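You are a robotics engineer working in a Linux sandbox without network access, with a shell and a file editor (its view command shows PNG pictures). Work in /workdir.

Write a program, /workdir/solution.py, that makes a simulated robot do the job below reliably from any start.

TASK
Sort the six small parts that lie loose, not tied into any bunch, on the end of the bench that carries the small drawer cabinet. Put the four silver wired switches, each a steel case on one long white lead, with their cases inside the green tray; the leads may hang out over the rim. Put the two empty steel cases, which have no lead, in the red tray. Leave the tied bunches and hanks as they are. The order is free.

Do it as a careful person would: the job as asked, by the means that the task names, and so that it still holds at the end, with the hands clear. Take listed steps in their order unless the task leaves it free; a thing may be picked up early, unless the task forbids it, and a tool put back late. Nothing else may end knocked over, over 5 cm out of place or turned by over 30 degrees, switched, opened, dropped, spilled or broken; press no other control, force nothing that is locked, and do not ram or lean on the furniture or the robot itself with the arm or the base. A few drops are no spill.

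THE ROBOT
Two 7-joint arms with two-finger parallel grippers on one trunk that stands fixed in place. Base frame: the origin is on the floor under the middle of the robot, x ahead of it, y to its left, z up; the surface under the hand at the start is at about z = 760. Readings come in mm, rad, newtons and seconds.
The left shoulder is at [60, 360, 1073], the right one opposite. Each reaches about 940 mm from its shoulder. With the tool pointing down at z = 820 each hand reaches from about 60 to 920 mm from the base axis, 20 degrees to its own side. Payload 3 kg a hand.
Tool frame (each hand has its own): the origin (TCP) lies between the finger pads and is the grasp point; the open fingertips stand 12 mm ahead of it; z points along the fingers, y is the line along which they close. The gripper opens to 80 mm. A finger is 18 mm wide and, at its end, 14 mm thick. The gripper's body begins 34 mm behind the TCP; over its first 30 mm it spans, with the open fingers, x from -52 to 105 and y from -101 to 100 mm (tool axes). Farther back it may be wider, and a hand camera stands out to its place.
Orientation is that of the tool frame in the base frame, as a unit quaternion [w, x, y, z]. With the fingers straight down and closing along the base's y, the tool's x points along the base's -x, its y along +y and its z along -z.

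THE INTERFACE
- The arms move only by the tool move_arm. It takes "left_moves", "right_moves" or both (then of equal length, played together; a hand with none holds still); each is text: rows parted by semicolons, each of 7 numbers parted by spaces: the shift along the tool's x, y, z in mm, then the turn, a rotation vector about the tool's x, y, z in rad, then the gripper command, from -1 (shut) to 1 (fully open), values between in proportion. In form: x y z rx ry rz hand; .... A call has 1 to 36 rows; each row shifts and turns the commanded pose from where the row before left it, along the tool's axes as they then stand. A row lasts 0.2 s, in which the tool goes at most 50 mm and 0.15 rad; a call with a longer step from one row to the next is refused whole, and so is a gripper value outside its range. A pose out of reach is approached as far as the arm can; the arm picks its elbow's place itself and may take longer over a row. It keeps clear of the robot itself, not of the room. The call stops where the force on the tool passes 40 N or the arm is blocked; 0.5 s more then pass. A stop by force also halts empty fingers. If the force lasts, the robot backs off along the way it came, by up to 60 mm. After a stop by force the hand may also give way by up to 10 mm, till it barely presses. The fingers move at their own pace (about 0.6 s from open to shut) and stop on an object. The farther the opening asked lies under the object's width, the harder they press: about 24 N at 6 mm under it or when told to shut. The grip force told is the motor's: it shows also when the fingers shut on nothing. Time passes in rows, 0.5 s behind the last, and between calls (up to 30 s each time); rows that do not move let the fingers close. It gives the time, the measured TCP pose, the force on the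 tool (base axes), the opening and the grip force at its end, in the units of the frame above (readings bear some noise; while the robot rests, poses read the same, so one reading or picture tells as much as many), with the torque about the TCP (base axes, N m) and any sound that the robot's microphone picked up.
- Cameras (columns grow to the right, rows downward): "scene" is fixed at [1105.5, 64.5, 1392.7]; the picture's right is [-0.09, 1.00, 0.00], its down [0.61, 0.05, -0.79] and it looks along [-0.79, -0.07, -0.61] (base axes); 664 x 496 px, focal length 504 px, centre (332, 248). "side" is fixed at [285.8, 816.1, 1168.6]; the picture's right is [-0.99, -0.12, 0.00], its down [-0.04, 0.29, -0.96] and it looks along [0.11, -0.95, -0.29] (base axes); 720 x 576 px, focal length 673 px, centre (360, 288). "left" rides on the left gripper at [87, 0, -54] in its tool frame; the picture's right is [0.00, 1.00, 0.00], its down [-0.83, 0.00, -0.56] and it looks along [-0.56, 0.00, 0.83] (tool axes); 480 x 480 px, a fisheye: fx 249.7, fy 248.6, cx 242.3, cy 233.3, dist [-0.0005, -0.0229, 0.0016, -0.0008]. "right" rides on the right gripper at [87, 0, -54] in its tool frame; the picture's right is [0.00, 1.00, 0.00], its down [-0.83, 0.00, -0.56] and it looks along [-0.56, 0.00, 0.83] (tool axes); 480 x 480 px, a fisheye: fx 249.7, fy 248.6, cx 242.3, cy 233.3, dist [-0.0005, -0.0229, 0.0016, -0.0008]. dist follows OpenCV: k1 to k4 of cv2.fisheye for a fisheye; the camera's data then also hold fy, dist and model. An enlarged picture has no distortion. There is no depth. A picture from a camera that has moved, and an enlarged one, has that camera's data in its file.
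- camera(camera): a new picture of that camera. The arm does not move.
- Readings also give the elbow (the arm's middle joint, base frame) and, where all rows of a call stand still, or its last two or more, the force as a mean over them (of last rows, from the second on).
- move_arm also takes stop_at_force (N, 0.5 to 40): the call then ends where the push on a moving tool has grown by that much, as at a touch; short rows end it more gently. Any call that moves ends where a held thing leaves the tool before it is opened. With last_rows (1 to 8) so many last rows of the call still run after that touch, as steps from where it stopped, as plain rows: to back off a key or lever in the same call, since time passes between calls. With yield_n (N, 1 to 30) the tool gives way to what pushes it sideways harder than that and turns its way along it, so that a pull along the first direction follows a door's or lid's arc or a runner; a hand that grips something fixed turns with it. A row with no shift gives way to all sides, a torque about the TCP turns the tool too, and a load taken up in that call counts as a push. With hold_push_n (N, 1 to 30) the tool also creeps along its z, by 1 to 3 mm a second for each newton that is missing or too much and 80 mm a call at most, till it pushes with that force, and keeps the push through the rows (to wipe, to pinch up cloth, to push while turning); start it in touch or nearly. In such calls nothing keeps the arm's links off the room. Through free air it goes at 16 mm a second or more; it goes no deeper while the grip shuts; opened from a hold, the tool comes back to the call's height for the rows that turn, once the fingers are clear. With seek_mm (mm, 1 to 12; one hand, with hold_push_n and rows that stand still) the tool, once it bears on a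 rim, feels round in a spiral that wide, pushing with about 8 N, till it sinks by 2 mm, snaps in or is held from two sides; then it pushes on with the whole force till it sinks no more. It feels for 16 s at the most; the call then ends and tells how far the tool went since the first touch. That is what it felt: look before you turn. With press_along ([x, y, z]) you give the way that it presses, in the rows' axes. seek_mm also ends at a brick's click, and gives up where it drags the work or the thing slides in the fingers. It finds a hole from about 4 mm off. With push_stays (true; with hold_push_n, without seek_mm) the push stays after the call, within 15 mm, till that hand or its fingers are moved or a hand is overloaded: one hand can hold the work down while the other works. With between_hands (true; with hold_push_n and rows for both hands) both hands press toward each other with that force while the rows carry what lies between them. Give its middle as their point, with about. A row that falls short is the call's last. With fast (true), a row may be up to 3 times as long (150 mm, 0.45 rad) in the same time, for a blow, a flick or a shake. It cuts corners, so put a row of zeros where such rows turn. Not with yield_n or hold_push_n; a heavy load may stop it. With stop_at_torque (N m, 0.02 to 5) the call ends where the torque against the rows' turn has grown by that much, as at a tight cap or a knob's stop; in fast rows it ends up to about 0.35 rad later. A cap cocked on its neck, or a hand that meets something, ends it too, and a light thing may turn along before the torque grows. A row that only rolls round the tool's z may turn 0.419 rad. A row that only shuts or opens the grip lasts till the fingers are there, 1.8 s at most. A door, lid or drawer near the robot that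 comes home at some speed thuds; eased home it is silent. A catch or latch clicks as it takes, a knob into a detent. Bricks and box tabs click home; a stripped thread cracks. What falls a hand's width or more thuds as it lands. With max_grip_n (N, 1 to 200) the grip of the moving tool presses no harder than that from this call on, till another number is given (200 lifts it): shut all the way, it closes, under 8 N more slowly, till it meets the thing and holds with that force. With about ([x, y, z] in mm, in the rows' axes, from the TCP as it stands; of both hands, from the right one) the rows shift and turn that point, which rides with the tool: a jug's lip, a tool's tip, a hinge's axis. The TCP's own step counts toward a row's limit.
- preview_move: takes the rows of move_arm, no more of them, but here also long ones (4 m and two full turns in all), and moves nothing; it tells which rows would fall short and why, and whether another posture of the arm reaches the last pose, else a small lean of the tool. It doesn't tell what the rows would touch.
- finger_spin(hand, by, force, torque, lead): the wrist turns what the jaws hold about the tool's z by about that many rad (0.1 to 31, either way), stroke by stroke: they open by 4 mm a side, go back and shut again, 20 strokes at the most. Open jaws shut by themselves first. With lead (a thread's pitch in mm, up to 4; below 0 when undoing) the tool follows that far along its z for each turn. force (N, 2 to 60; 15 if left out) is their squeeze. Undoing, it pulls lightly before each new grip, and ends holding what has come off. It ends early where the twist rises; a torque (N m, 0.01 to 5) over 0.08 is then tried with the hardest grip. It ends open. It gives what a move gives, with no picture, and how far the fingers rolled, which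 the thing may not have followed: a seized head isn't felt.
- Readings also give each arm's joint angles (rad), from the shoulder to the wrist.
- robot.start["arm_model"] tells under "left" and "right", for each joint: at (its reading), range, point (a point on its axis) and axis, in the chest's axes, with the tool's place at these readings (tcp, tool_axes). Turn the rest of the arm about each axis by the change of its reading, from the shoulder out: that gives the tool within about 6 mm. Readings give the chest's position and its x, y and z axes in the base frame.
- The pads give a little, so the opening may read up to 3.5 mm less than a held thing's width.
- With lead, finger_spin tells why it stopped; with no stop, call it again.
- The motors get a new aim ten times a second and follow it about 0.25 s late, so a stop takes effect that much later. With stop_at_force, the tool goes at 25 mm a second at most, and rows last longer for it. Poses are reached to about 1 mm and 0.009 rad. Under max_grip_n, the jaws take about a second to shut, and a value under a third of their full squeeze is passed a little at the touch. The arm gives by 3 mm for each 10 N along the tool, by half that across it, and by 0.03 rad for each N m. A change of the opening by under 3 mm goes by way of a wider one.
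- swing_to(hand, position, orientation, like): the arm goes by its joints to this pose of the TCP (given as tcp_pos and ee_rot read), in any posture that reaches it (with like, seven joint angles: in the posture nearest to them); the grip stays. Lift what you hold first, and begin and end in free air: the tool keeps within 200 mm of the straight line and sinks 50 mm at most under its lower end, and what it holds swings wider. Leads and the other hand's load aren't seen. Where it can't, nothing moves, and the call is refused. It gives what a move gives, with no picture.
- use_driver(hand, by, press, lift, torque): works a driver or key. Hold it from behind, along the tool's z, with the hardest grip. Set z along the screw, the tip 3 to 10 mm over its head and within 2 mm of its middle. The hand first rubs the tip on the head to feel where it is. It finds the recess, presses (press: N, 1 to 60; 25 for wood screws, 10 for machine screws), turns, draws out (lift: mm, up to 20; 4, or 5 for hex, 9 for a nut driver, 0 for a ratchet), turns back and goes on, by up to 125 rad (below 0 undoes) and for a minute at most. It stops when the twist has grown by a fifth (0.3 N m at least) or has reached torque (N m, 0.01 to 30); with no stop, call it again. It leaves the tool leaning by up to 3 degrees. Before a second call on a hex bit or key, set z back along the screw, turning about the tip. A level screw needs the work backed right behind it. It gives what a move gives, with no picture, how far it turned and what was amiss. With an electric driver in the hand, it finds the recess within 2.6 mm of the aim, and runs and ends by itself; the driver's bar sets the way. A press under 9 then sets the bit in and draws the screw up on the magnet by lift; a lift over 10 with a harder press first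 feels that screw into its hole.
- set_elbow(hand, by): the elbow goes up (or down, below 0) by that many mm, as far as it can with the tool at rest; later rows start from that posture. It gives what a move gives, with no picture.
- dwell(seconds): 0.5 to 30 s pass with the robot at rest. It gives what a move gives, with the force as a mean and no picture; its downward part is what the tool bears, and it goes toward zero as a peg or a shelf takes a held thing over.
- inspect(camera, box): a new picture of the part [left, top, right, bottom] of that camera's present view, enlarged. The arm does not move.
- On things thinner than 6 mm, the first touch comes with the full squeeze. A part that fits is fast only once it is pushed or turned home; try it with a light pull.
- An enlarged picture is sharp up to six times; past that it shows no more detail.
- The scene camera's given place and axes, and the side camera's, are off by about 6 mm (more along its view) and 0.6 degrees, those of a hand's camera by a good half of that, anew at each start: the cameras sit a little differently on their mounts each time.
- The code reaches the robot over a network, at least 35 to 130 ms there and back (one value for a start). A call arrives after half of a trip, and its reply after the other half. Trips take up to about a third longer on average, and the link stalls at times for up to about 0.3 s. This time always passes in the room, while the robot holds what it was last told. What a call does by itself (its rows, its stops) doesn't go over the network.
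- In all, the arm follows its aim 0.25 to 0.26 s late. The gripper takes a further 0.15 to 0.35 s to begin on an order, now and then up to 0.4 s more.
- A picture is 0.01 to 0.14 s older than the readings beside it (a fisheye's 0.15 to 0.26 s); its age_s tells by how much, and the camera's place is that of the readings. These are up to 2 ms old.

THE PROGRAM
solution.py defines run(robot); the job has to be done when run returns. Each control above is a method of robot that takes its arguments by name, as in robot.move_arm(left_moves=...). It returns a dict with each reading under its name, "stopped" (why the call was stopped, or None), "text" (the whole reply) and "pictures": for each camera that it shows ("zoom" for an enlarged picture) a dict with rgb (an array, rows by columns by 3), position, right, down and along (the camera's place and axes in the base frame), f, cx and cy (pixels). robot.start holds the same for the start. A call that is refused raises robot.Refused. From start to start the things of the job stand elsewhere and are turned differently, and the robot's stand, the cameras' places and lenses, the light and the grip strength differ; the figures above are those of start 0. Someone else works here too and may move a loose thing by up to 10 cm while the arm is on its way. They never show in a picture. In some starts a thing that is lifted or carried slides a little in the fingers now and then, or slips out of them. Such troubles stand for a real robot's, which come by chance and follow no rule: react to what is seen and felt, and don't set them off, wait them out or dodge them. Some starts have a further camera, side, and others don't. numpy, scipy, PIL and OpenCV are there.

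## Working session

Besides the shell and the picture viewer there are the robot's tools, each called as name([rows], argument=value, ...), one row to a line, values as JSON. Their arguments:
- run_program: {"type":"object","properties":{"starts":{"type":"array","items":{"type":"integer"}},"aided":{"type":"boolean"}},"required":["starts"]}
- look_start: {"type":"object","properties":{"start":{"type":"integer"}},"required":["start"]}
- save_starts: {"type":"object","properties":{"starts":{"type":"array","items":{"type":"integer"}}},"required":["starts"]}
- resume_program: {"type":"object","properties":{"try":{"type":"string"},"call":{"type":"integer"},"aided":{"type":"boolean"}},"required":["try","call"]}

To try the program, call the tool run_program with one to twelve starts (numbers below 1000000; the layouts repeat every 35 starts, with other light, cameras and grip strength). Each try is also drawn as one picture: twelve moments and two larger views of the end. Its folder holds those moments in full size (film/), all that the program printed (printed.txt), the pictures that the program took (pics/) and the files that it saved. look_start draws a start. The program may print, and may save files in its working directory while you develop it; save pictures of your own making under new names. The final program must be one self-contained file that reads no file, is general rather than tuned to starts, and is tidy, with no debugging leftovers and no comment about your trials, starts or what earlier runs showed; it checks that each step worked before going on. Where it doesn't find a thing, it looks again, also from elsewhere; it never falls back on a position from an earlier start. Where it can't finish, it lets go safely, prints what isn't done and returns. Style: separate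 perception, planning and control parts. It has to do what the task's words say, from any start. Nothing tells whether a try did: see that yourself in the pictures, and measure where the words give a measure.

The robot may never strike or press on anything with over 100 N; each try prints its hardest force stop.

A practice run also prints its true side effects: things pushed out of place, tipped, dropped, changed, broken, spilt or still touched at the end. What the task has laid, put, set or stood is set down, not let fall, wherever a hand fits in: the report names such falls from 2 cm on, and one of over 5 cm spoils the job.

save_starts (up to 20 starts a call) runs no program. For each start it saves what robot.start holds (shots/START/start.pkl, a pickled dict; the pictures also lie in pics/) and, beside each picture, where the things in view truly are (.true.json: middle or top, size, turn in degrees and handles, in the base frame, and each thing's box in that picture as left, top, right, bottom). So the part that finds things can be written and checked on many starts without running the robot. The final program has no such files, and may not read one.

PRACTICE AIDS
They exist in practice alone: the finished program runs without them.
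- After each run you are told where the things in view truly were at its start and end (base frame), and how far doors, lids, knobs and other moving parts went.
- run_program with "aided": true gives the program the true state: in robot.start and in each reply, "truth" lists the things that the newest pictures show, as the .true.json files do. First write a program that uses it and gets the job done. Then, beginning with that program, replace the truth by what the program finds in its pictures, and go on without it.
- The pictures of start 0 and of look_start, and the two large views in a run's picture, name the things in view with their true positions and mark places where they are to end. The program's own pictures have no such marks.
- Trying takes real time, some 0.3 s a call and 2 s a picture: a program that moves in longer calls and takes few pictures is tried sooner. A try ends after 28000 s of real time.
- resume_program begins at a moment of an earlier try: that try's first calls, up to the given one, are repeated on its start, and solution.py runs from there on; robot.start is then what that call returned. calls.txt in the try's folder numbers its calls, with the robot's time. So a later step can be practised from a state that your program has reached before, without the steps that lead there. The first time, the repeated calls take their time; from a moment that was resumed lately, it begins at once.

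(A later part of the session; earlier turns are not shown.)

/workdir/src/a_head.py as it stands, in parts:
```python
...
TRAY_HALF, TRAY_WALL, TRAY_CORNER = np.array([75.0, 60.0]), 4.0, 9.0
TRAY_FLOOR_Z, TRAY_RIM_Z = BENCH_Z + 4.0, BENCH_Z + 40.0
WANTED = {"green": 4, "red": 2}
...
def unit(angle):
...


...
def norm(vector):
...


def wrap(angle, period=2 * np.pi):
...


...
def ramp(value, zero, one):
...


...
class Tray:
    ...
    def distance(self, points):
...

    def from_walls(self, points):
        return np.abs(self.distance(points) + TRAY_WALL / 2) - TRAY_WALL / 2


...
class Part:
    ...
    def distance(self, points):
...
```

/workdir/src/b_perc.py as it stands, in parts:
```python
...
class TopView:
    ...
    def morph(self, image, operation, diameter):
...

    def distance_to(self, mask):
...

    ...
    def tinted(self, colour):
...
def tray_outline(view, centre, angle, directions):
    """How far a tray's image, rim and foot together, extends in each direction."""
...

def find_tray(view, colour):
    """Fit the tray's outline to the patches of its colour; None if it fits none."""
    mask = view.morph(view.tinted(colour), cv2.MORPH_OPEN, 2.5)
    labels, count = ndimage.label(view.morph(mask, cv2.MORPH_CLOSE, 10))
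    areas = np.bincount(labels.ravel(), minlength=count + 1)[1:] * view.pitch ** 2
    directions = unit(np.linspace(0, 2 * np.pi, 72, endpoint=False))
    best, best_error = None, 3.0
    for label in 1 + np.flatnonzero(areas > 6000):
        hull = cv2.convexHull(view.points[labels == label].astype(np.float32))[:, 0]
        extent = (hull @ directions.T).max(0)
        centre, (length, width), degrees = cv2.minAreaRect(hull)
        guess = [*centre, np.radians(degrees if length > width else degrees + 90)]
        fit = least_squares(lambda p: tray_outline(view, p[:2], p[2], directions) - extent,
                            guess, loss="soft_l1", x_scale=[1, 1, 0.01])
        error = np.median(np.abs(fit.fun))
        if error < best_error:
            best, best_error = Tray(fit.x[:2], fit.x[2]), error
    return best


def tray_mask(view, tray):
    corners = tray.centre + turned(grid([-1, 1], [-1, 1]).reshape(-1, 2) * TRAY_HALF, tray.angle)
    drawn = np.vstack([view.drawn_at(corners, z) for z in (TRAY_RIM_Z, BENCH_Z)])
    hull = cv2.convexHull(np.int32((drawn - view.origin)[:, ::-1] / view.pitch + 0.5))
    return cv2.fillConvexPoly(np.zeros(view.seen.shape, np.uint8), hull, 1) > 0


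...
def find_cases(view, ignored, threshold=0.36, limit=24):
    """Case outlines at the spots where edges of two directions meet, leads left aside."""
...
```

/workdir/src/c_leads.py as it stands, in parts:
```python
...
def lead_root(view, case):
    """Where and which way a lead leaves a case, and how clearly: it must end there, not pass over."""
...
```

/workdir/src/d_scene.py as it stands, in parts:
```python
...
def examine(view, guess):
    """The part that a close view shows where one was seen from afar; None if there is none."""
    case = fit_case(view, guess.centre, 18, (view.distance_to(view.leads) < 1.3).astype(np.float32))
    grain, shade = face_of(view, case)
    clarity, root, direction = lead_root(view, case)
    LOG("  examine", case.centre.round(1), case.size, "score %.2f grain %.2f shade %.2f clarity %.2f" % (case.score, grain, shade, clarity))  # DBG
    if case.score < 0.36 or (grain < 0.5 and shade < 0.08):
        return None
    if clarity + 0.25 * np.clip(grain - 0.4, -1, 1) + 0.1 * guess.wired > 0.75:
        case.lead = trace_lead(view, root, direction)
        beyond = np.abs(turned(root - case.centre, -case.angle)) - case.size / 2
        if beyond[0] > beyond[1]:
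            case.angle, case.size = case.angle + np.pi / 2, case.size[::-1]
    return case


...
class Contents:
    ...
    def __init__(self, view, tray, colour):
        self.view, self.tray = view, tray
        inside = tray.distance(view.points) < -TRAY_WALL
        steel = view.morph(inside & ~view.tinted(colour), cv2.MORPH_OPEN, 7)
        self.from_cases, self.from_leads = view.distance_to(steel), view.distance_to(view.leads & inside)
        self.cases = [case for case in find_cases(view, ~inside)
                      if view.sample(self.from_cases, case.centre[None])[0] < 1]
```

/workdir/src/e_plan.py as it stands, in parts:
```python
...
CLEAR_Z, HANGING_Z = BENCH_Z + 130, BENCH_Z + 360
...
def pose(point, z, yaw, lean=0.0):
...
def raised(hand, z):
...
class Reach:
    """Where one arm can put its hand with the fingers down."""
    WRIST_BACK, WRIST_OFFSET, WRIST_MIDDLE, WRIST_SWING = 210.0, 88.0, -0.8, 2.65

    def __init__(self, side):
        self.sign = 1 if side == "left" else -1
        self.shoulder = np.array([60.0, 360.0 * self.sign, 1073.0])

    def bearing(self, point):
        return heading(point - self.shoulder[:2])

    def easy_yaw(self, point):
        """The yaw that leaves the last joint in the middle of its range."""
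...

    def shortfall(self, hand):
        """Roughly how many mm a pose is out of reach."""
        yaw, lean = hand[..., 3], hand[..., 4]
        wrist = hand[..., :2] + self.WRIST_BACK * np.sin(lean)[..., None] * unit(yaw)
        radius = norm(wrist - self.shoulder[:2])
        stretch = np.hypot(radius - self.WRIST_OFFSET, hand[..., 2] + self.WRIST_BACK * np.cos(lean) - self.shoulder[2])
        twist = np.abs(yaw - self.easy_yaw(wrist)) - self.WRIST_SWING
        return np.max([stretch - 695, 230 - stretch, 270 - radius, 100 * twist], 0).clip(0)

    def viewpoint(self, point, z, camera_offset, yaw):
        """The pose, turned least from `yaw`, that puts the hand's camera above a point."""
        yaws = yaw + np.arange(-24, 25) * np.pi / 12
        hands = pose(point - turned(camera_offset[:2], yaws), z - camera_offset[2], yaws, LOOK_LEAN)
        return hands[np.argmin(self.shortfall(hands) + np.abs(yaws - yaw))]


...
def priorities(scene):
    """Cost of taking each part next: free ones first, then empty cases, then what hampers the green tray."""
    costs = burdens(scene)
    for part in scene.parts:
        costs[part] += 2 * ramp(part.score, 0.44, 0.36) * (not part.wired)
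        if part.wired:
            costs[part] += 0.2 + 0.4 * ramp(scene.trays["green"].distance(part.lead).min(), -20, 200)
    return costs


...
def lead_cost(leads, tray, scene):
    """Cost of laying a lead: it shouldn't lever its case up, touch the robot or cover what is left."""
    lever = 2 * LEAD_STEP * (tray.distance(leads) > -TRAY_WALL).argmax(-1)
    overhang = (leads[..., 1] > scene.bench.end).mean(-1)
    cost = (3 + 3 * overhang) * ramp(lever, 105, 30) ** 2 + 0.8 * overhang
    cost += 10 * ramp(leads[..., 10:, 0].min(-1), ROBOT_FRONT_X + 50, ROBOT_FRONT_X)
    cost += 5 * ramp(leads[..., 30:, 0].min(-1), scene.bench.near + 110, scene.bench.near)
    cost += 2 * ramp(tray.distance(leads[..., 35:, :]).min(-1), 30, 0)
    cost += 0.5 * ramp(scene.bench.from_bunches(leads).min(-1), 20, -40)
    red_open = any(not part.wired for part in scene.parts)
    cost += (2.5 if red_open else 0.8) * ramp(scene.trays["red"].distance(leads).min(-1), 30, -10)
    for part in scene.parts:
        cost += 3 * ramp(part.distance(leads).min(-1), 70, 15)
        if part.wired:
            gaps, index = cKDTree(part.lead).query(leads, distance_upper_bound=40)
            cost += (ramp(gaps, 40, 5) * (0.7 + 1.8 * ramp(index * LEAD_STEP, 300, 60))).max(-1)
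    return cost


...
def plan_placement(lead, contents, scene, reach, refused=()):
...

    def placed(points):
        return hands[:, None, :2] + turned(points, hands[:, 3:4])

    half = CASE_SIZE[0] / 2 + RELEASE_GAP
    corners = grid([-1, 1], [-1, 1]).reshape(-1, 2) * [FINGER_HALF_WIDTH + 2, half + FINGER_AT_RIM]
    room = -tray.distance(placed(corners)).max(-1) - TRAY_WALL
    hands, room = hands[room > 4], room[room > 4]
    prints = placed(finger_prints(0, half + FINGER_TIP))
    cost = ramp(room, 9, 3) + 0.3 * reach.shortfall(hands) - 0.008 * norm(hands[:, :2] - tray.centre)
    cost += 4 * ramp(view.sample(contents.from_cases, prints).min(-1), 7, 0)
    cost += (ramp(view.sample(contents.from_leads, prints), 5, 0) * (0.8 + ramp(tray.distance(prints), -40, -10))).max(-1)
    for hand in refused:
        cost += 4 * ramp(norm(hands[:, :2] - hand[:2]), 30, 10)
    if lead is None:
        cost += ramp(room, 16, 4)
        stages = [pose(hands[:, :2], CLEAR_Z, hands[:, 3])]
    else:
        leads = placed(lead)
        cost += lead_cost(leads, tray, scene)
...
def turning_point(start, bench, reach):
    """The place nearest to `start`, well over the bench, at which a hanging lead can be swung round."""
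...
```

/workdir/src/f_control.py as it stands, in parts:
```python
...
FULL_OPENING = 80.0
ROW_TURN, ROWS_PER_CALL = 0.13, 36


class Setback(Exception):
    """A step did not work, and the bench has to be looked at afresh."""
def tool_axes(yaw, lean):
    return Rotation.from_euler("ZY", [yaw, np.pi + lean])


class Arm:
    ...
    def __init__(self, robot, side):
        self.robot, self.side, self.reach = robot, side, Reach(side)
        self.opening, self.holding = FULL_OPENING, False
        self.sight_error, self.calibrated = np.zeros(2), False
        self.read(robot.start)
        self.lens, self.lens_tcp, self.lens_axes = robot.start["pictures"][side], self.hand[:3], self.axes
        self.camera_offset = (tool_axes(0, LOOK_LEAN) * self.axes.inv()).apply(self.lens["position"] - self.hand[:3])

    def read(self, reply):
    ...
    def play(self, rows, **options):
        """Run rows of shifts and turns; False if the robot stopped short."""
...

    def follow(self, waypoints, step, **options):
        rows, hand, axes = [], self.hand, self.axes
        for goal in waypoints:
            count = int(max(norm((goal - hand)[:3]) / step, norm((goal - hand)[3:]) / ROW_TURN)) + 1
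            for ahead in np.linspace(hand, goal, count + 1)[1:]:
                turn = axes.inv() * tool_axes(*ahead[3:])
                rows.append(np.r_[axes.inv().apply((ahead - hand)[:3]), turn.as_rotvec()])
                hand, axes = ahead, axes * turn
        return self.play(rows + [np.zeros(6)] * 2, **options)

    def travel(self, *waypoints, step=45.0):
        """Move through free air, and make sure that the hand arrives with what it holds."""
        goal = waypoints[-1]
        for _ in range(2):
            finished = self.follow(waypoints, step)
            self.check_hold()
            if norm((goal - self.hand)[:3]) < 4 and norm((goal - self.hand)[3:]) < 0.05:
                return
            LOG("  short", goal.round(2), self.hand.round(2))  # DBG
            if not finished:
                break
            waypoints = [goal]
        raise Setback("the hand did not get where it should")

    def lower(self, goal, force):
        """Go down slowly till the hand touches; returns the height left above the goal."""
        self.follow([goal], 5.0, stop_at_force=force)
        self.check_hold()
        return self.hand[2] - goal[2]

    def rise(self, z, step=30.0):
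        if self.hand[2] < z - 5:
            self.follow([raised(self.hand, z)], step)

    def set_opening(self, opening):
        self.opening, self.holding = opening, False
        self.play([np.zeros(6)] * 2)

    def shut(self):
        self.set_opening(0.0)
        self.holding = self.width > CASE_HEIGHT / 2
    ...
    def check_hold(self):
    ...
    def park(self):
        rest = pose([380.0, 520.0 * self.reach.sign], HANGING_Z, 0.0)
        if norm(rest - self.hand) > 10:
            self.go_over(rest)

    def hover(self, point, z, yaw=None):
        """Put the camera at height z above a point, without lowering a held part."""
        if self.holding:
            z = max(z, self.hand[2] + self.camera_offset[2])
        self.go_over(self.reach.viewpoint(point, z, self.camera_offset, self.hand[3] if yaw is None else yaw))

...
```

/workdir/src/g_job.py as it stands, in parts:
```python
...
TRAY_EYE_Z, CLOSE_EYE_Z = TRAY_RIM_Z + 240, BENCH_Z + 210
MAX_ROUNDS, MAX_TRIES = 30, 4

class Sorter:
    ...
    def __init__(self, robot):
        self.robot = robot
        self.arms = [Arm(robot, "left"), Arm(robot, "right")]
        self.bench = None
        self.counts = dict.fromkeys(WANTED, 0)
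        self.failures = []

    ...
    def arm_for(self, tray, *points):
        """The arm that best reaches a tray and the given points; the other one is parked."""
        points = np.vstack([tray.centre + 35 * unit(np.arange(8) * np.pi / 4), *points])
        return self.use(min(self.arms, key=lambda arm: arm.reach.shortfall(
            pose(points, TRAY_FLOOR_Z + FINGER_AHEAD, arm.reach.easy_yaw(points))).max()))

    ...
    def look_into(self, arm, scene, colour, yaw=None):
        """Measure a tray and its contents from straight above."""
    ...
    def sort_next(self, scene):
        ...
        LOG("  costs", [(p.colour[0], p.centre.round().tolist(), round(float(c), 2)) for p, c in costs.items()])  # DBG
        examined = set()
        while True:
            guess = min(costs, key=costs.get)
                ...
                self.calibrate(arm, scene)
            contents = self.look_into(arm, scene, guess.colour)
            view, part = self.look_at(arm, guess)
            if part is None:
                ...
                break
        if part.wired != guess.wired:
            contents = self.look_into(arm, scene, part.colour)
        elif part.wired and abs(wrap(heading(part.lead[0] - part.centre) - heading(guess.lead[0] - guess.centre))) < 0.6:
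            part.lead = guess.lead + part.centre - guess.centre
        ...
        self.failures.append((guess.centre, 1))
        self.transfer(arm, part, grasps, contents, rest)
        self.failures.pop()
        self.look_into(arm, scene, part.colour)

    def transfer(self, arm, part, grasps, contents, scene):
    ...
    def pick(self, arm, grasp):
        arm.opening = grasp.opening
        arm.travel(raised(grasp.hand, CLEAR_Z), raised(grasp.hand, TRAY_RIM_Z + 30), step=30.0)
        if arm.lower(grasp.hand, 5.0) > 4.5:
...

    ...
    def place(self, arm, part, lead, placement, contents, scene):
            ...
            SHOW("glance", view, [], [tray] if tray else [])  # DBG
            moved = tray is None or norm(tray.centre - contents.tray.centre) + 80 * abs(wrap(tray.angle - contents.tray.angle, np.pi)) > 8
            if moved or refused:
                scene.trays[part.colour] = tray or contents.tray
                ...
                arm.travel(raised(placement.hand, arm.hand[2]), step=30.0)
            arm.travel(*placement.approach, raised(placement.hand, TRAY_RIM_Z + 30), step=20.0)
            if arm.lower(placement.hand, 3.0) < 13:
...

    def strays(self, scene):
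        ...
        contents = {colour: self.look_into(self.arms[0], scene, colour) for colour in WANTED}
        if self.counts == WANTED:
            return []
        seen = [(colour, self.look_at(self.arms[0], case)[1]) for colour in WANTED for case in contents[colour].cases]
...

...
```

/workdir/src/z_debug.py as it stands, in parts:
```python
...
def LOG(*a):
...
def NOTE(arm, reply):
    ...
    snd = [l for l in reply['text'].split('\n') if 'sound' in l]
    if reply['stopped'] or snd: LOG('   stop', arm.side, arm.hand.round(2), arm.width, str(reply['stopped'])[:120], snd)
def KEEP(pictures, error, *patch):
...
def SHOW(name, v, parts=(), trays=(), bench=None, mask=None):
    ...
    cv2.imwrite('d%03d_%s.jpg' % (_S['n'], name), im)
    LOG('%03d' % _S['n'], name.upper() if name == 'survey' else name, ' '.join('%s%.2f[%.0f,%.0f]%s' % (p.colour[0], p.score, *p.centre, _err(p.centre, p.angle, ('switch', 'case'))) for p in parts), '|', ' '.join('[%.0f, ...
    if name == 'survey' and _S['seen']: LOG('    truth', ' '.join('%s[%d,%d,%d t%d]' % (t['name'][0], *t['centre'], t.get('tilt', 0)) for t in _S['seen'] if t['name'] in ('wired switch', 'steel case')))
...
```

run_program(starts=[13], aided=true)

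```text
start 13: the program ran to its end; ended at 61 s after 33 calls; force stops 0; side effects: none; picture: runs/010_start13/film.png
truly, at the start (base frame, mm): steel case middle [605.0, 102.0, 764.0], turned 47.0 degrees; red parts tray top [443.0, -60.0, 763.0], turned -13.0 degrees; steel case middle [347.0, -165.0, 764.0], turned -105.0 degrees; wired switch middle [554.0, 64.0, 764.0], turned 166.0 degrees; green parts tray top [306.0, 173.0, 763.0], turned -50.0 degrees; wired switch middle [509.0, 55.0, 764.0], turned -99.0 degrees; wired switch middle [292.0, -26.0, 764.0], turned 147.0 degrees; wired switch middle [473.0, 201.0, 772.0], turned -42.0 degrees; switch lead middle [551.0, -120.0, 769.0]; thin green wire hank middle [721.0, -288.0, 772.0], turned -90.0 degrees; switch lead middle [562.0, -87.0, 765.0]; long switch bunch middle [607.0, -343.0, 780.0], turned -90.0 degrees; parts tray middle [306.0, 173.0, 780.0], turned -50.0 degrees; long switch bunch middle [704.0, -408.0, 786.0], turned -90.0 degrees; parts tray middle [443.0, -60.0, 780.0], turned -13.0 degrees; switch lead middle [522.0, 273.0, 634.0]
truly, at the end (base frame, mm): steel case middle [605.0, 102.0, 764.0], turned 47.0 degrees; red parts tray top [443.0, -60.0, 763.0], turned -13.0 degrees; steel case middle [347.0, -165.0, 764.0], turned -105.0 degrees; wired switch middle [554.0, 64.0, 764.0], turned 166.0 degrees; green parts tray top [306.0, 173.0, 763.0], turned -50.0 degrees; wired switch middle [509.0, 55.0, 764.0], turned -99.0 degrees; wired switch middle [292.0, -26.0, 764.0], turned 147.0 degrees; wired switch middle [473.0, 201.0, 772.0], turned -42.0 degrees; green cord middle [417.0, -670.0, 810.0]; white sleeve bunch middle [439.0, -696.0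, 817.0], turned -76.0 degrees; long switch bunch middle [574.0, -532.0, 777.0], turned -90.0 degrees; long switch bunch middle [599.0, -449.0, 779.0], turned -90.0 degrees; green cord middle [530.0, -640.0, 777.0]; long switch bunch middle [590.0, -642.0, 781.0], turned -90.0 degrees; long switch bunch middle [674.0, -600.0, 783.0], turned -90.0 degrees; long switch bunch middle [607.0, -343.0, 780.0], turned -90.0 degrees
truly, parts that move: third second small parts cabinet drawer slides from 0 (shut) to 125 (open) mm: 0 at the start, 0 to 0 on the way, 0 at the end
[ 531.1  244.5 1016.9    0.     0. ]
[675.   100.   896.     0.     0.25] [ 1.4  0.  -4.9 -0.3  2.7] [ 1.4  0.  -5.  -0.3  2.7] [ 1.4  0.  -5.  -0.3  2.7]
[604.  101.  890.   -0.8   0. ] [-0.7  0.6 -0.9  2.6 -2.9] [-0.7  0.7 -0.9  2.6 -2.9] [-0.7  0.7 -0.9  2.6 -2.9]
[604.  101.  830.   -0.8   0. ] [ 0.5  1.2  0.5  2.6 -2.9] [ 0.5  1.2  0.7  2.6 -2.9] [ 0.5  1.2  0.6  2.6 -2.9]
[604.  101.  800.   -0.8   0. ] [ 0.1  0.8  1.2  2.6 -2.9] [ 0.1  0.8  1.2  2.6 -2.9] [ 0.1  0.8  1.2  2.6 -2.9]
[ 530.     10.   1256.      0.      0.25] [ 2.1  2.4  0.5 -2.2 -1.3] [ 2.2  2.5  0.3 -2.2 -1.3] [ 2.2  2.5  0.4 -2.2 -1.3]
[650.  -50.  890.   -2.5   0. ] [ 0.5 -1.6  0.4 -0.6  0.6] [ 0.5 -1.5  0.5  1.3  1.3] [ 0.4 -1.5  0.4  1.3  1.3]
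[650.  -50.  830.   -2.5   0. ] [ 0.5 -0.3  0.7  1.3  0.6] [ 0.5 -0.3  0.8  1.3  1.3] [ 0.5 -0.3  0.8  1.3  1.3]
[650.  -50.  780.   -2.5   0. ] [ 0.9 -0.7  1.1  1.3  1.3] [ 0.9 -0.7  1.1  1.3  1.3] [ 0.9 -0.7  1.1  1.3  1.3]
stopped in row 3 (left hand): the force on the tool changed by as much as was asked; the commanded pose now lies on the row's line, as far along as the tool got
[650.4        -51.         772.3         -2.49872326   0.00063171]
[650.  -50.  890.   -2.5   0. ] [ 2.6  0.4 -2.   1.3  1.3] [ 2.6  0.4 -2.2  1.3 -0.6] [ 2.7  0.4 -2.2  1.3  1.3]
[ 530.     10.   1256.      0.      0.25] [-0.8  0.  -1.2 -1.7 -1.3] [-0.8  0.  -1.2 -3.7 -1.3] [-0.7  0.  -1.2 -3.7 -1.3]
```

```bash
cd /workdir; cat > dev/ed.py <<'EOF'
def sub(path, old, new, count=1):
    path='/workdir/src/'+path; s=open(path).read()
    assert s.count(old)>=1, ('missing', path, old[:60])
    assert count==0 or s.count(old)==count, ('count', s.count(old), old[:60])
    open(path,'w').write(s.replace(old,new))
def between(path, a, b, new):
    path='/workdir/src/'+path; s=open(path).read(); i=s.index(a); j=s.index(b,i) if b else len(s)
    open(path,'w').write(s[:i]+new+s[j:])
EOF
python3 - <<'EOF'
exec(open('/workdir/dev/ed.py').read())
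between('b_perc.py','def find_tray','def tray_mask','''def find_tray(view, colour):
    """Fit the tray's outline to patches of its colour, which leads may cut apart; None if none fits."""
    mask = view.morph(view.tinted(colour), cv2.MORPH_OPEN, 2.5)
    labels, count = ndimage.label(view.morph(mask, cv2.MORPH_CLOSE, 10))
    areas = np.bincount(labels.ravel(), minlength=count + 1)[1:] * view.pitch ** 2
    patches = [(areas[i], cv2.convexHull(view.points[labels == i + 1].astype(np.float32))[:, 0])
               for i in np.argsort(-areas)[:5] if areas[i] > 200]
    directions = unit(np.linspace(0, 2 * np.pi, 72, endpoint=False))
    best, best_error = None, 4.0
    for group in (group for size in (1, 2, 3) for group in combinations(patches, size)):
        hull = np.vstack([corners for _, corners in group])
        centre, (length, width), degrees = cv2.minAreaRect(hull)
        if sum(area for area, _ in group) < 6000 or max(length, width) > 300:
            continue
        extent = (hull @ directions.T).max(0)
        guess = [*centre, np.radians(degrees if length > width else degrees + 90)]
        fit = least_squares(lambda p: tray_outline(view, p[:2], p[2], directions) - extent,
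                            guess, loss="soft_l1", x_scale=[1, 1, 0.01])
        error = np.percentile(np.abs(fit.fun), 60)
        if error < best_error:
            best, best_error = Tray(fit.x[:2], fit.x[2]), error
    if best_error > 2: LOG("   tray error %.1f" % best_error)  # DBG
    return best


''')
sub('a_head.py','''    def from_walls(self, points):''','''    def moved_from(self, other):
        return norm(self.centre - other.centre) + TRAY_HALF[0] * abs(wrap(self.angle - other.angle, np.pi))

    def from_walls(self, points):''')
between('e_plan.py','    def shortfall','    def viewpoint','''    def correction(self, hand):
        """The level shift that brings a pose neither too far from the shoulder nor too near."""
        outward = self.wrist(hand) - self.shoulder[:2]
        rise = hand[..., 2] + self.WRIST_BACK * np.cos(hand[..., 4]) - self.shoulder[2]
        near, far = (self.WRIST_OFFSET + np.sqrt(np.maximum(span ** 2 - rise ** 2, 0)) for span in self.SPANS)
        radius = np.clip(norm(outward), np.maximum(near, self.LEAST_RADIUS), far)
        return outward * (radius / norm(outward) - 1)[..., None]

    def shortfall(self, hand):
        """Roughly how many mm a pose is out of reach."""
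        twist = np.abs(hand[..., 3] - self.easy_yaw(self.wrist(hand))) - self.WRIST_SWING
        return np.maximum(norm(self.correction(hand)), 100 * twist)

''')
sub('e_plan.py','''210.0, 88.0, -0.8, 2.65
''','''210.0, 88.0, -0.8, 2.65
    SPANS, LEAST_RADIUS = (230.0, 695.0), 270.0
''')
sub('e_plan.py','''    def correction(''','''    def wrist(self, hand):
        return hand[..., :2] + self.WRIST_BACK * np.sin(hand[..., 4:]) * unit(hand[..., 3])

    def correction(''')
sub('e_plan.py','''(3 + 3 * overhang) * ramp(lever, 105, 30) ** 2 + 0.8 * overhang''','''(5 + 6 * overhang) * ramp(lever, 105, 25) ** 2 + 2 * overhang''')
sub('e_plan.py','''(0.8 + ramp(tray.distance(prints), -40, -10))''','''(0.6 + ramp(tray.distance(prints), -40, -10))''')
sub('d_scene.py','guess.centre, 18,','guess.centre, 12,')
between('d_scene.py','        steel = view.morph',None,'''        self.from_leads = view.distance_to(view.leads & inside)
        steel = inside & ~view.tinted(colour) & (self.from_leads > 1) & (view.rgb.max(-1) > 30)
        self.cases = [case for case in find_cases(view, ~inside)
                      if steel[case.distance(view.points) < 0].mean() > 0.15
                      and case.score + 0.1 * lead_root(view, case)[0] > 0.46]
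        self.from_cases = view.distance_to(view.morph(steel, cv2.MORPH_OPEN, 7))
        for case in self.cases:
            self.from_cases = np.minimum(self.from_cases, case.distance(view.points).clip(0))


''')
between('f_control.py','    def follow','    def set_opening','''    def follow(self, waypoints, step, **options):
        """Move along straight lines, bowed where they leave the arm's reach; False if stopped."""
        path = [self.command]
        for goal in waypoints:
            change = goal - path[-1]
            count = int(max(norm(change[:3]) / step, norm(change[3:]) / ROW_TURN)) + 1
            between = np.linspace(path[-1], goal, count + 1)[1:-1]
            if step > TOUCH_STEP:
                between[:, :2] += self.reach.correction(between)
            path += [*between, goal]
        path = np.array(path)
        axes = tool_axes(path[:, 3], path[:, 4])
        rows = np.c_[axes[:-1].inv().apply(np.diff(path[:, :3], axis=0)), (axes[:-1].inv() * axes[1:]).as_rotvec()]
        finished = self.play(rows, **options)
        passed = np.linspace(path[:-1], path[1:], 50).reshape(-1, 5)
        self.command = path[-1] if finished else passed[pose_gap(passed, self.hand).argmin()]
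        self.trust_reading(ARRIVAL_GAP)
        return finished

    def trust_reading(self, gap):
        """Rows count from the commanded pose; take the measured one for it where the two have parted."""
        if pose_gap(self.command, self.hand) > gap:
            LOG("   resync", self.command.round(2), self.hand.round(2))  # DBG
            self.command = self.hand

    def travel(self, *waypoints, step=40.0):
        """Move through free air, and make sure that the hand arrives with what it holds."""
        finished = self.follow(waypoints, step)
        self.check_hold()
        if finished and pose_gap(waypoints[-1], self.hand) > ARRIVAL_GAP:
            self.follow(waypoints[-1:], step)
        if pose_gap(waypoints[-1], self.hand) > ARRIVAL_GAP:
            raise Setback("the hand did not get where it should")

    def lower(self, goal, force):
        """Go down slowly from above the trays' rims till the hand touches; returns the height left."""
        self.travel(raised(goal, TRAY_RIM_Z + 30), step=8.0)
        self.trust_reading(3.0)
        self.follow([raised(goal, TRAY_RIM_Z + 20), goal], TOUCH_STEP, stop_at_force=force)
        self.check_hold()
        return self.hand[2] - goal[2]

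    def rise(self, z, step=30.0):
        if self.hand[2] < z - ARRIVAL_GAP:
            self.follow([raised(self.command, z)], step)

''')
sub('f_control.py','''    return Rotation.from_euler("ZY", [yaw, np.pi + lean])
''','''    return Rotation.from_euler("ZY", np.stack([yaw, np.pi + lean], -1))


def pose_gap(first, second):
    return norm((first - second) * [1, 1, 1, 100, 100])
''')
sub('f_control.py','''ROW_TURN, ROWS_PER_CALL = 0.13, 36
''','''ROW_TURN, ROWS_PER_CALL = 0.13, 36
TOUCH_STEP, ARRIVAL_GAP = 5.0, 10.0
''')
sub('f_control.py','''        self.read(robot.start)
''','''        self.read(robot.start)
        self.command = self.hand
''')
sub('f_control.py','self.hand[3] if yaw is None','self.command[3] if yaw is None')
sub('f_control.py','if norm(rest - self.hand) > 10:','if pose_gap(rest, self.hand) > ARRIVAL_GAP:')
sub('g_job.py','''raised(grasp.hand, CLEAR_Z), raised(grasp.hand, TRAY_RIM_Z + 30), step=30.0)''','''raised(grasp.hand, CLEAR_Z), step=30.0)''')
sub('g_job.py','''*placement.approach, raised(placement.hand, TRAY_RIM_Z + 30), step''','''*placement.approach, step''')
between('g_job.py','        if part.wired:\n            middle','    def place','''        start = arm.command
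        if part.wired:
            middle = turning_point(start[:2], self.bench, arm.reach)
            arm.travel(raised(start, max(start[2], CLEAR_Z)), pose(middle, HANGING_Z, start[3]), step=20.0)
            arm.travel(pose(middle, HANGING_Z, goal[3]), raised(goal, HANGING_Z), step=30.0)
        else:
            arm.travel(raised(start, CLEAR_Z - 40), raised(goal, CLEAR_Z), step=30.0)

''')
sub('g_job.py','''            moved = tray is None or norm(tray.centre - contents.tray.centre) + 80 * abs(wrap(tray.angle - contents.tray.angle, np.pi)) > 8
            if moved or refused:''','''            if refused or tray is None or tray.moved_from(contents.tray) > 8:''')
sub('g_job.py','35 * unit','25 * unit')
sub('g_job.py','''        self.counts = dict.fromkeys(WANTED, 0)
''','''        self.counts, self.set_down = dict.fromkeys(WANTED, 0), dict.fromkeys(WANTED, 0)
''')
sub('g_job.py','''        self.failures.pop()
''','''        self.failures.pop()
        self.set_down[part.colour] += 1
''')
sub('g_job.py','''                    if self.counts == WANTED:
                        return True''','''                    if self.counts == WANTED and all(self.set_down[c] >= WANTED[c] for c in WANTED):
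                        return True''')
sub('g_job.py','''        examined = set()
''','''        examined, contents = set(), {}
''')
sub('g_job.py','''            contents = self.look_into(arm, scene, guess.colour)
''','''            if guess.colour not in contents:
                contents[guess.colour] = self.look_into(arm, scene, guess.colour)
''')
sub('g_job.py','''        if part.wired != guess.wired:
            contents = self.look_into(arm, scene, part.colour)
        elif part.wired and abs''','''        if part.colour not in contents:
            contents[part.colour] = self.look_into(arm, scene, part.colour)
        if part.wired and guess.wired and abs''')
sub('g_job.py','grasps, contents, rest)','grasps, contents[part.colour], rest)')
sub('g_job.py','MAX_ROUNDS, MAX_TRIES = 30, 4','MAX_ROUNDS, MAX_TRIES = 36, 6')
sub('z_debug.py',"if reply['stopped'] or snd:","if (reply['stopped'] and 'as much as was asked' not in reply['stopped']) or snd:")
sub('z_debug.py',"(bench.near, bench.end) if bench","'%.0f %.0f' % (bench.near, bench.end) if bench")
EOF
./build.sh dev
```

```text
1158 solution.py
```

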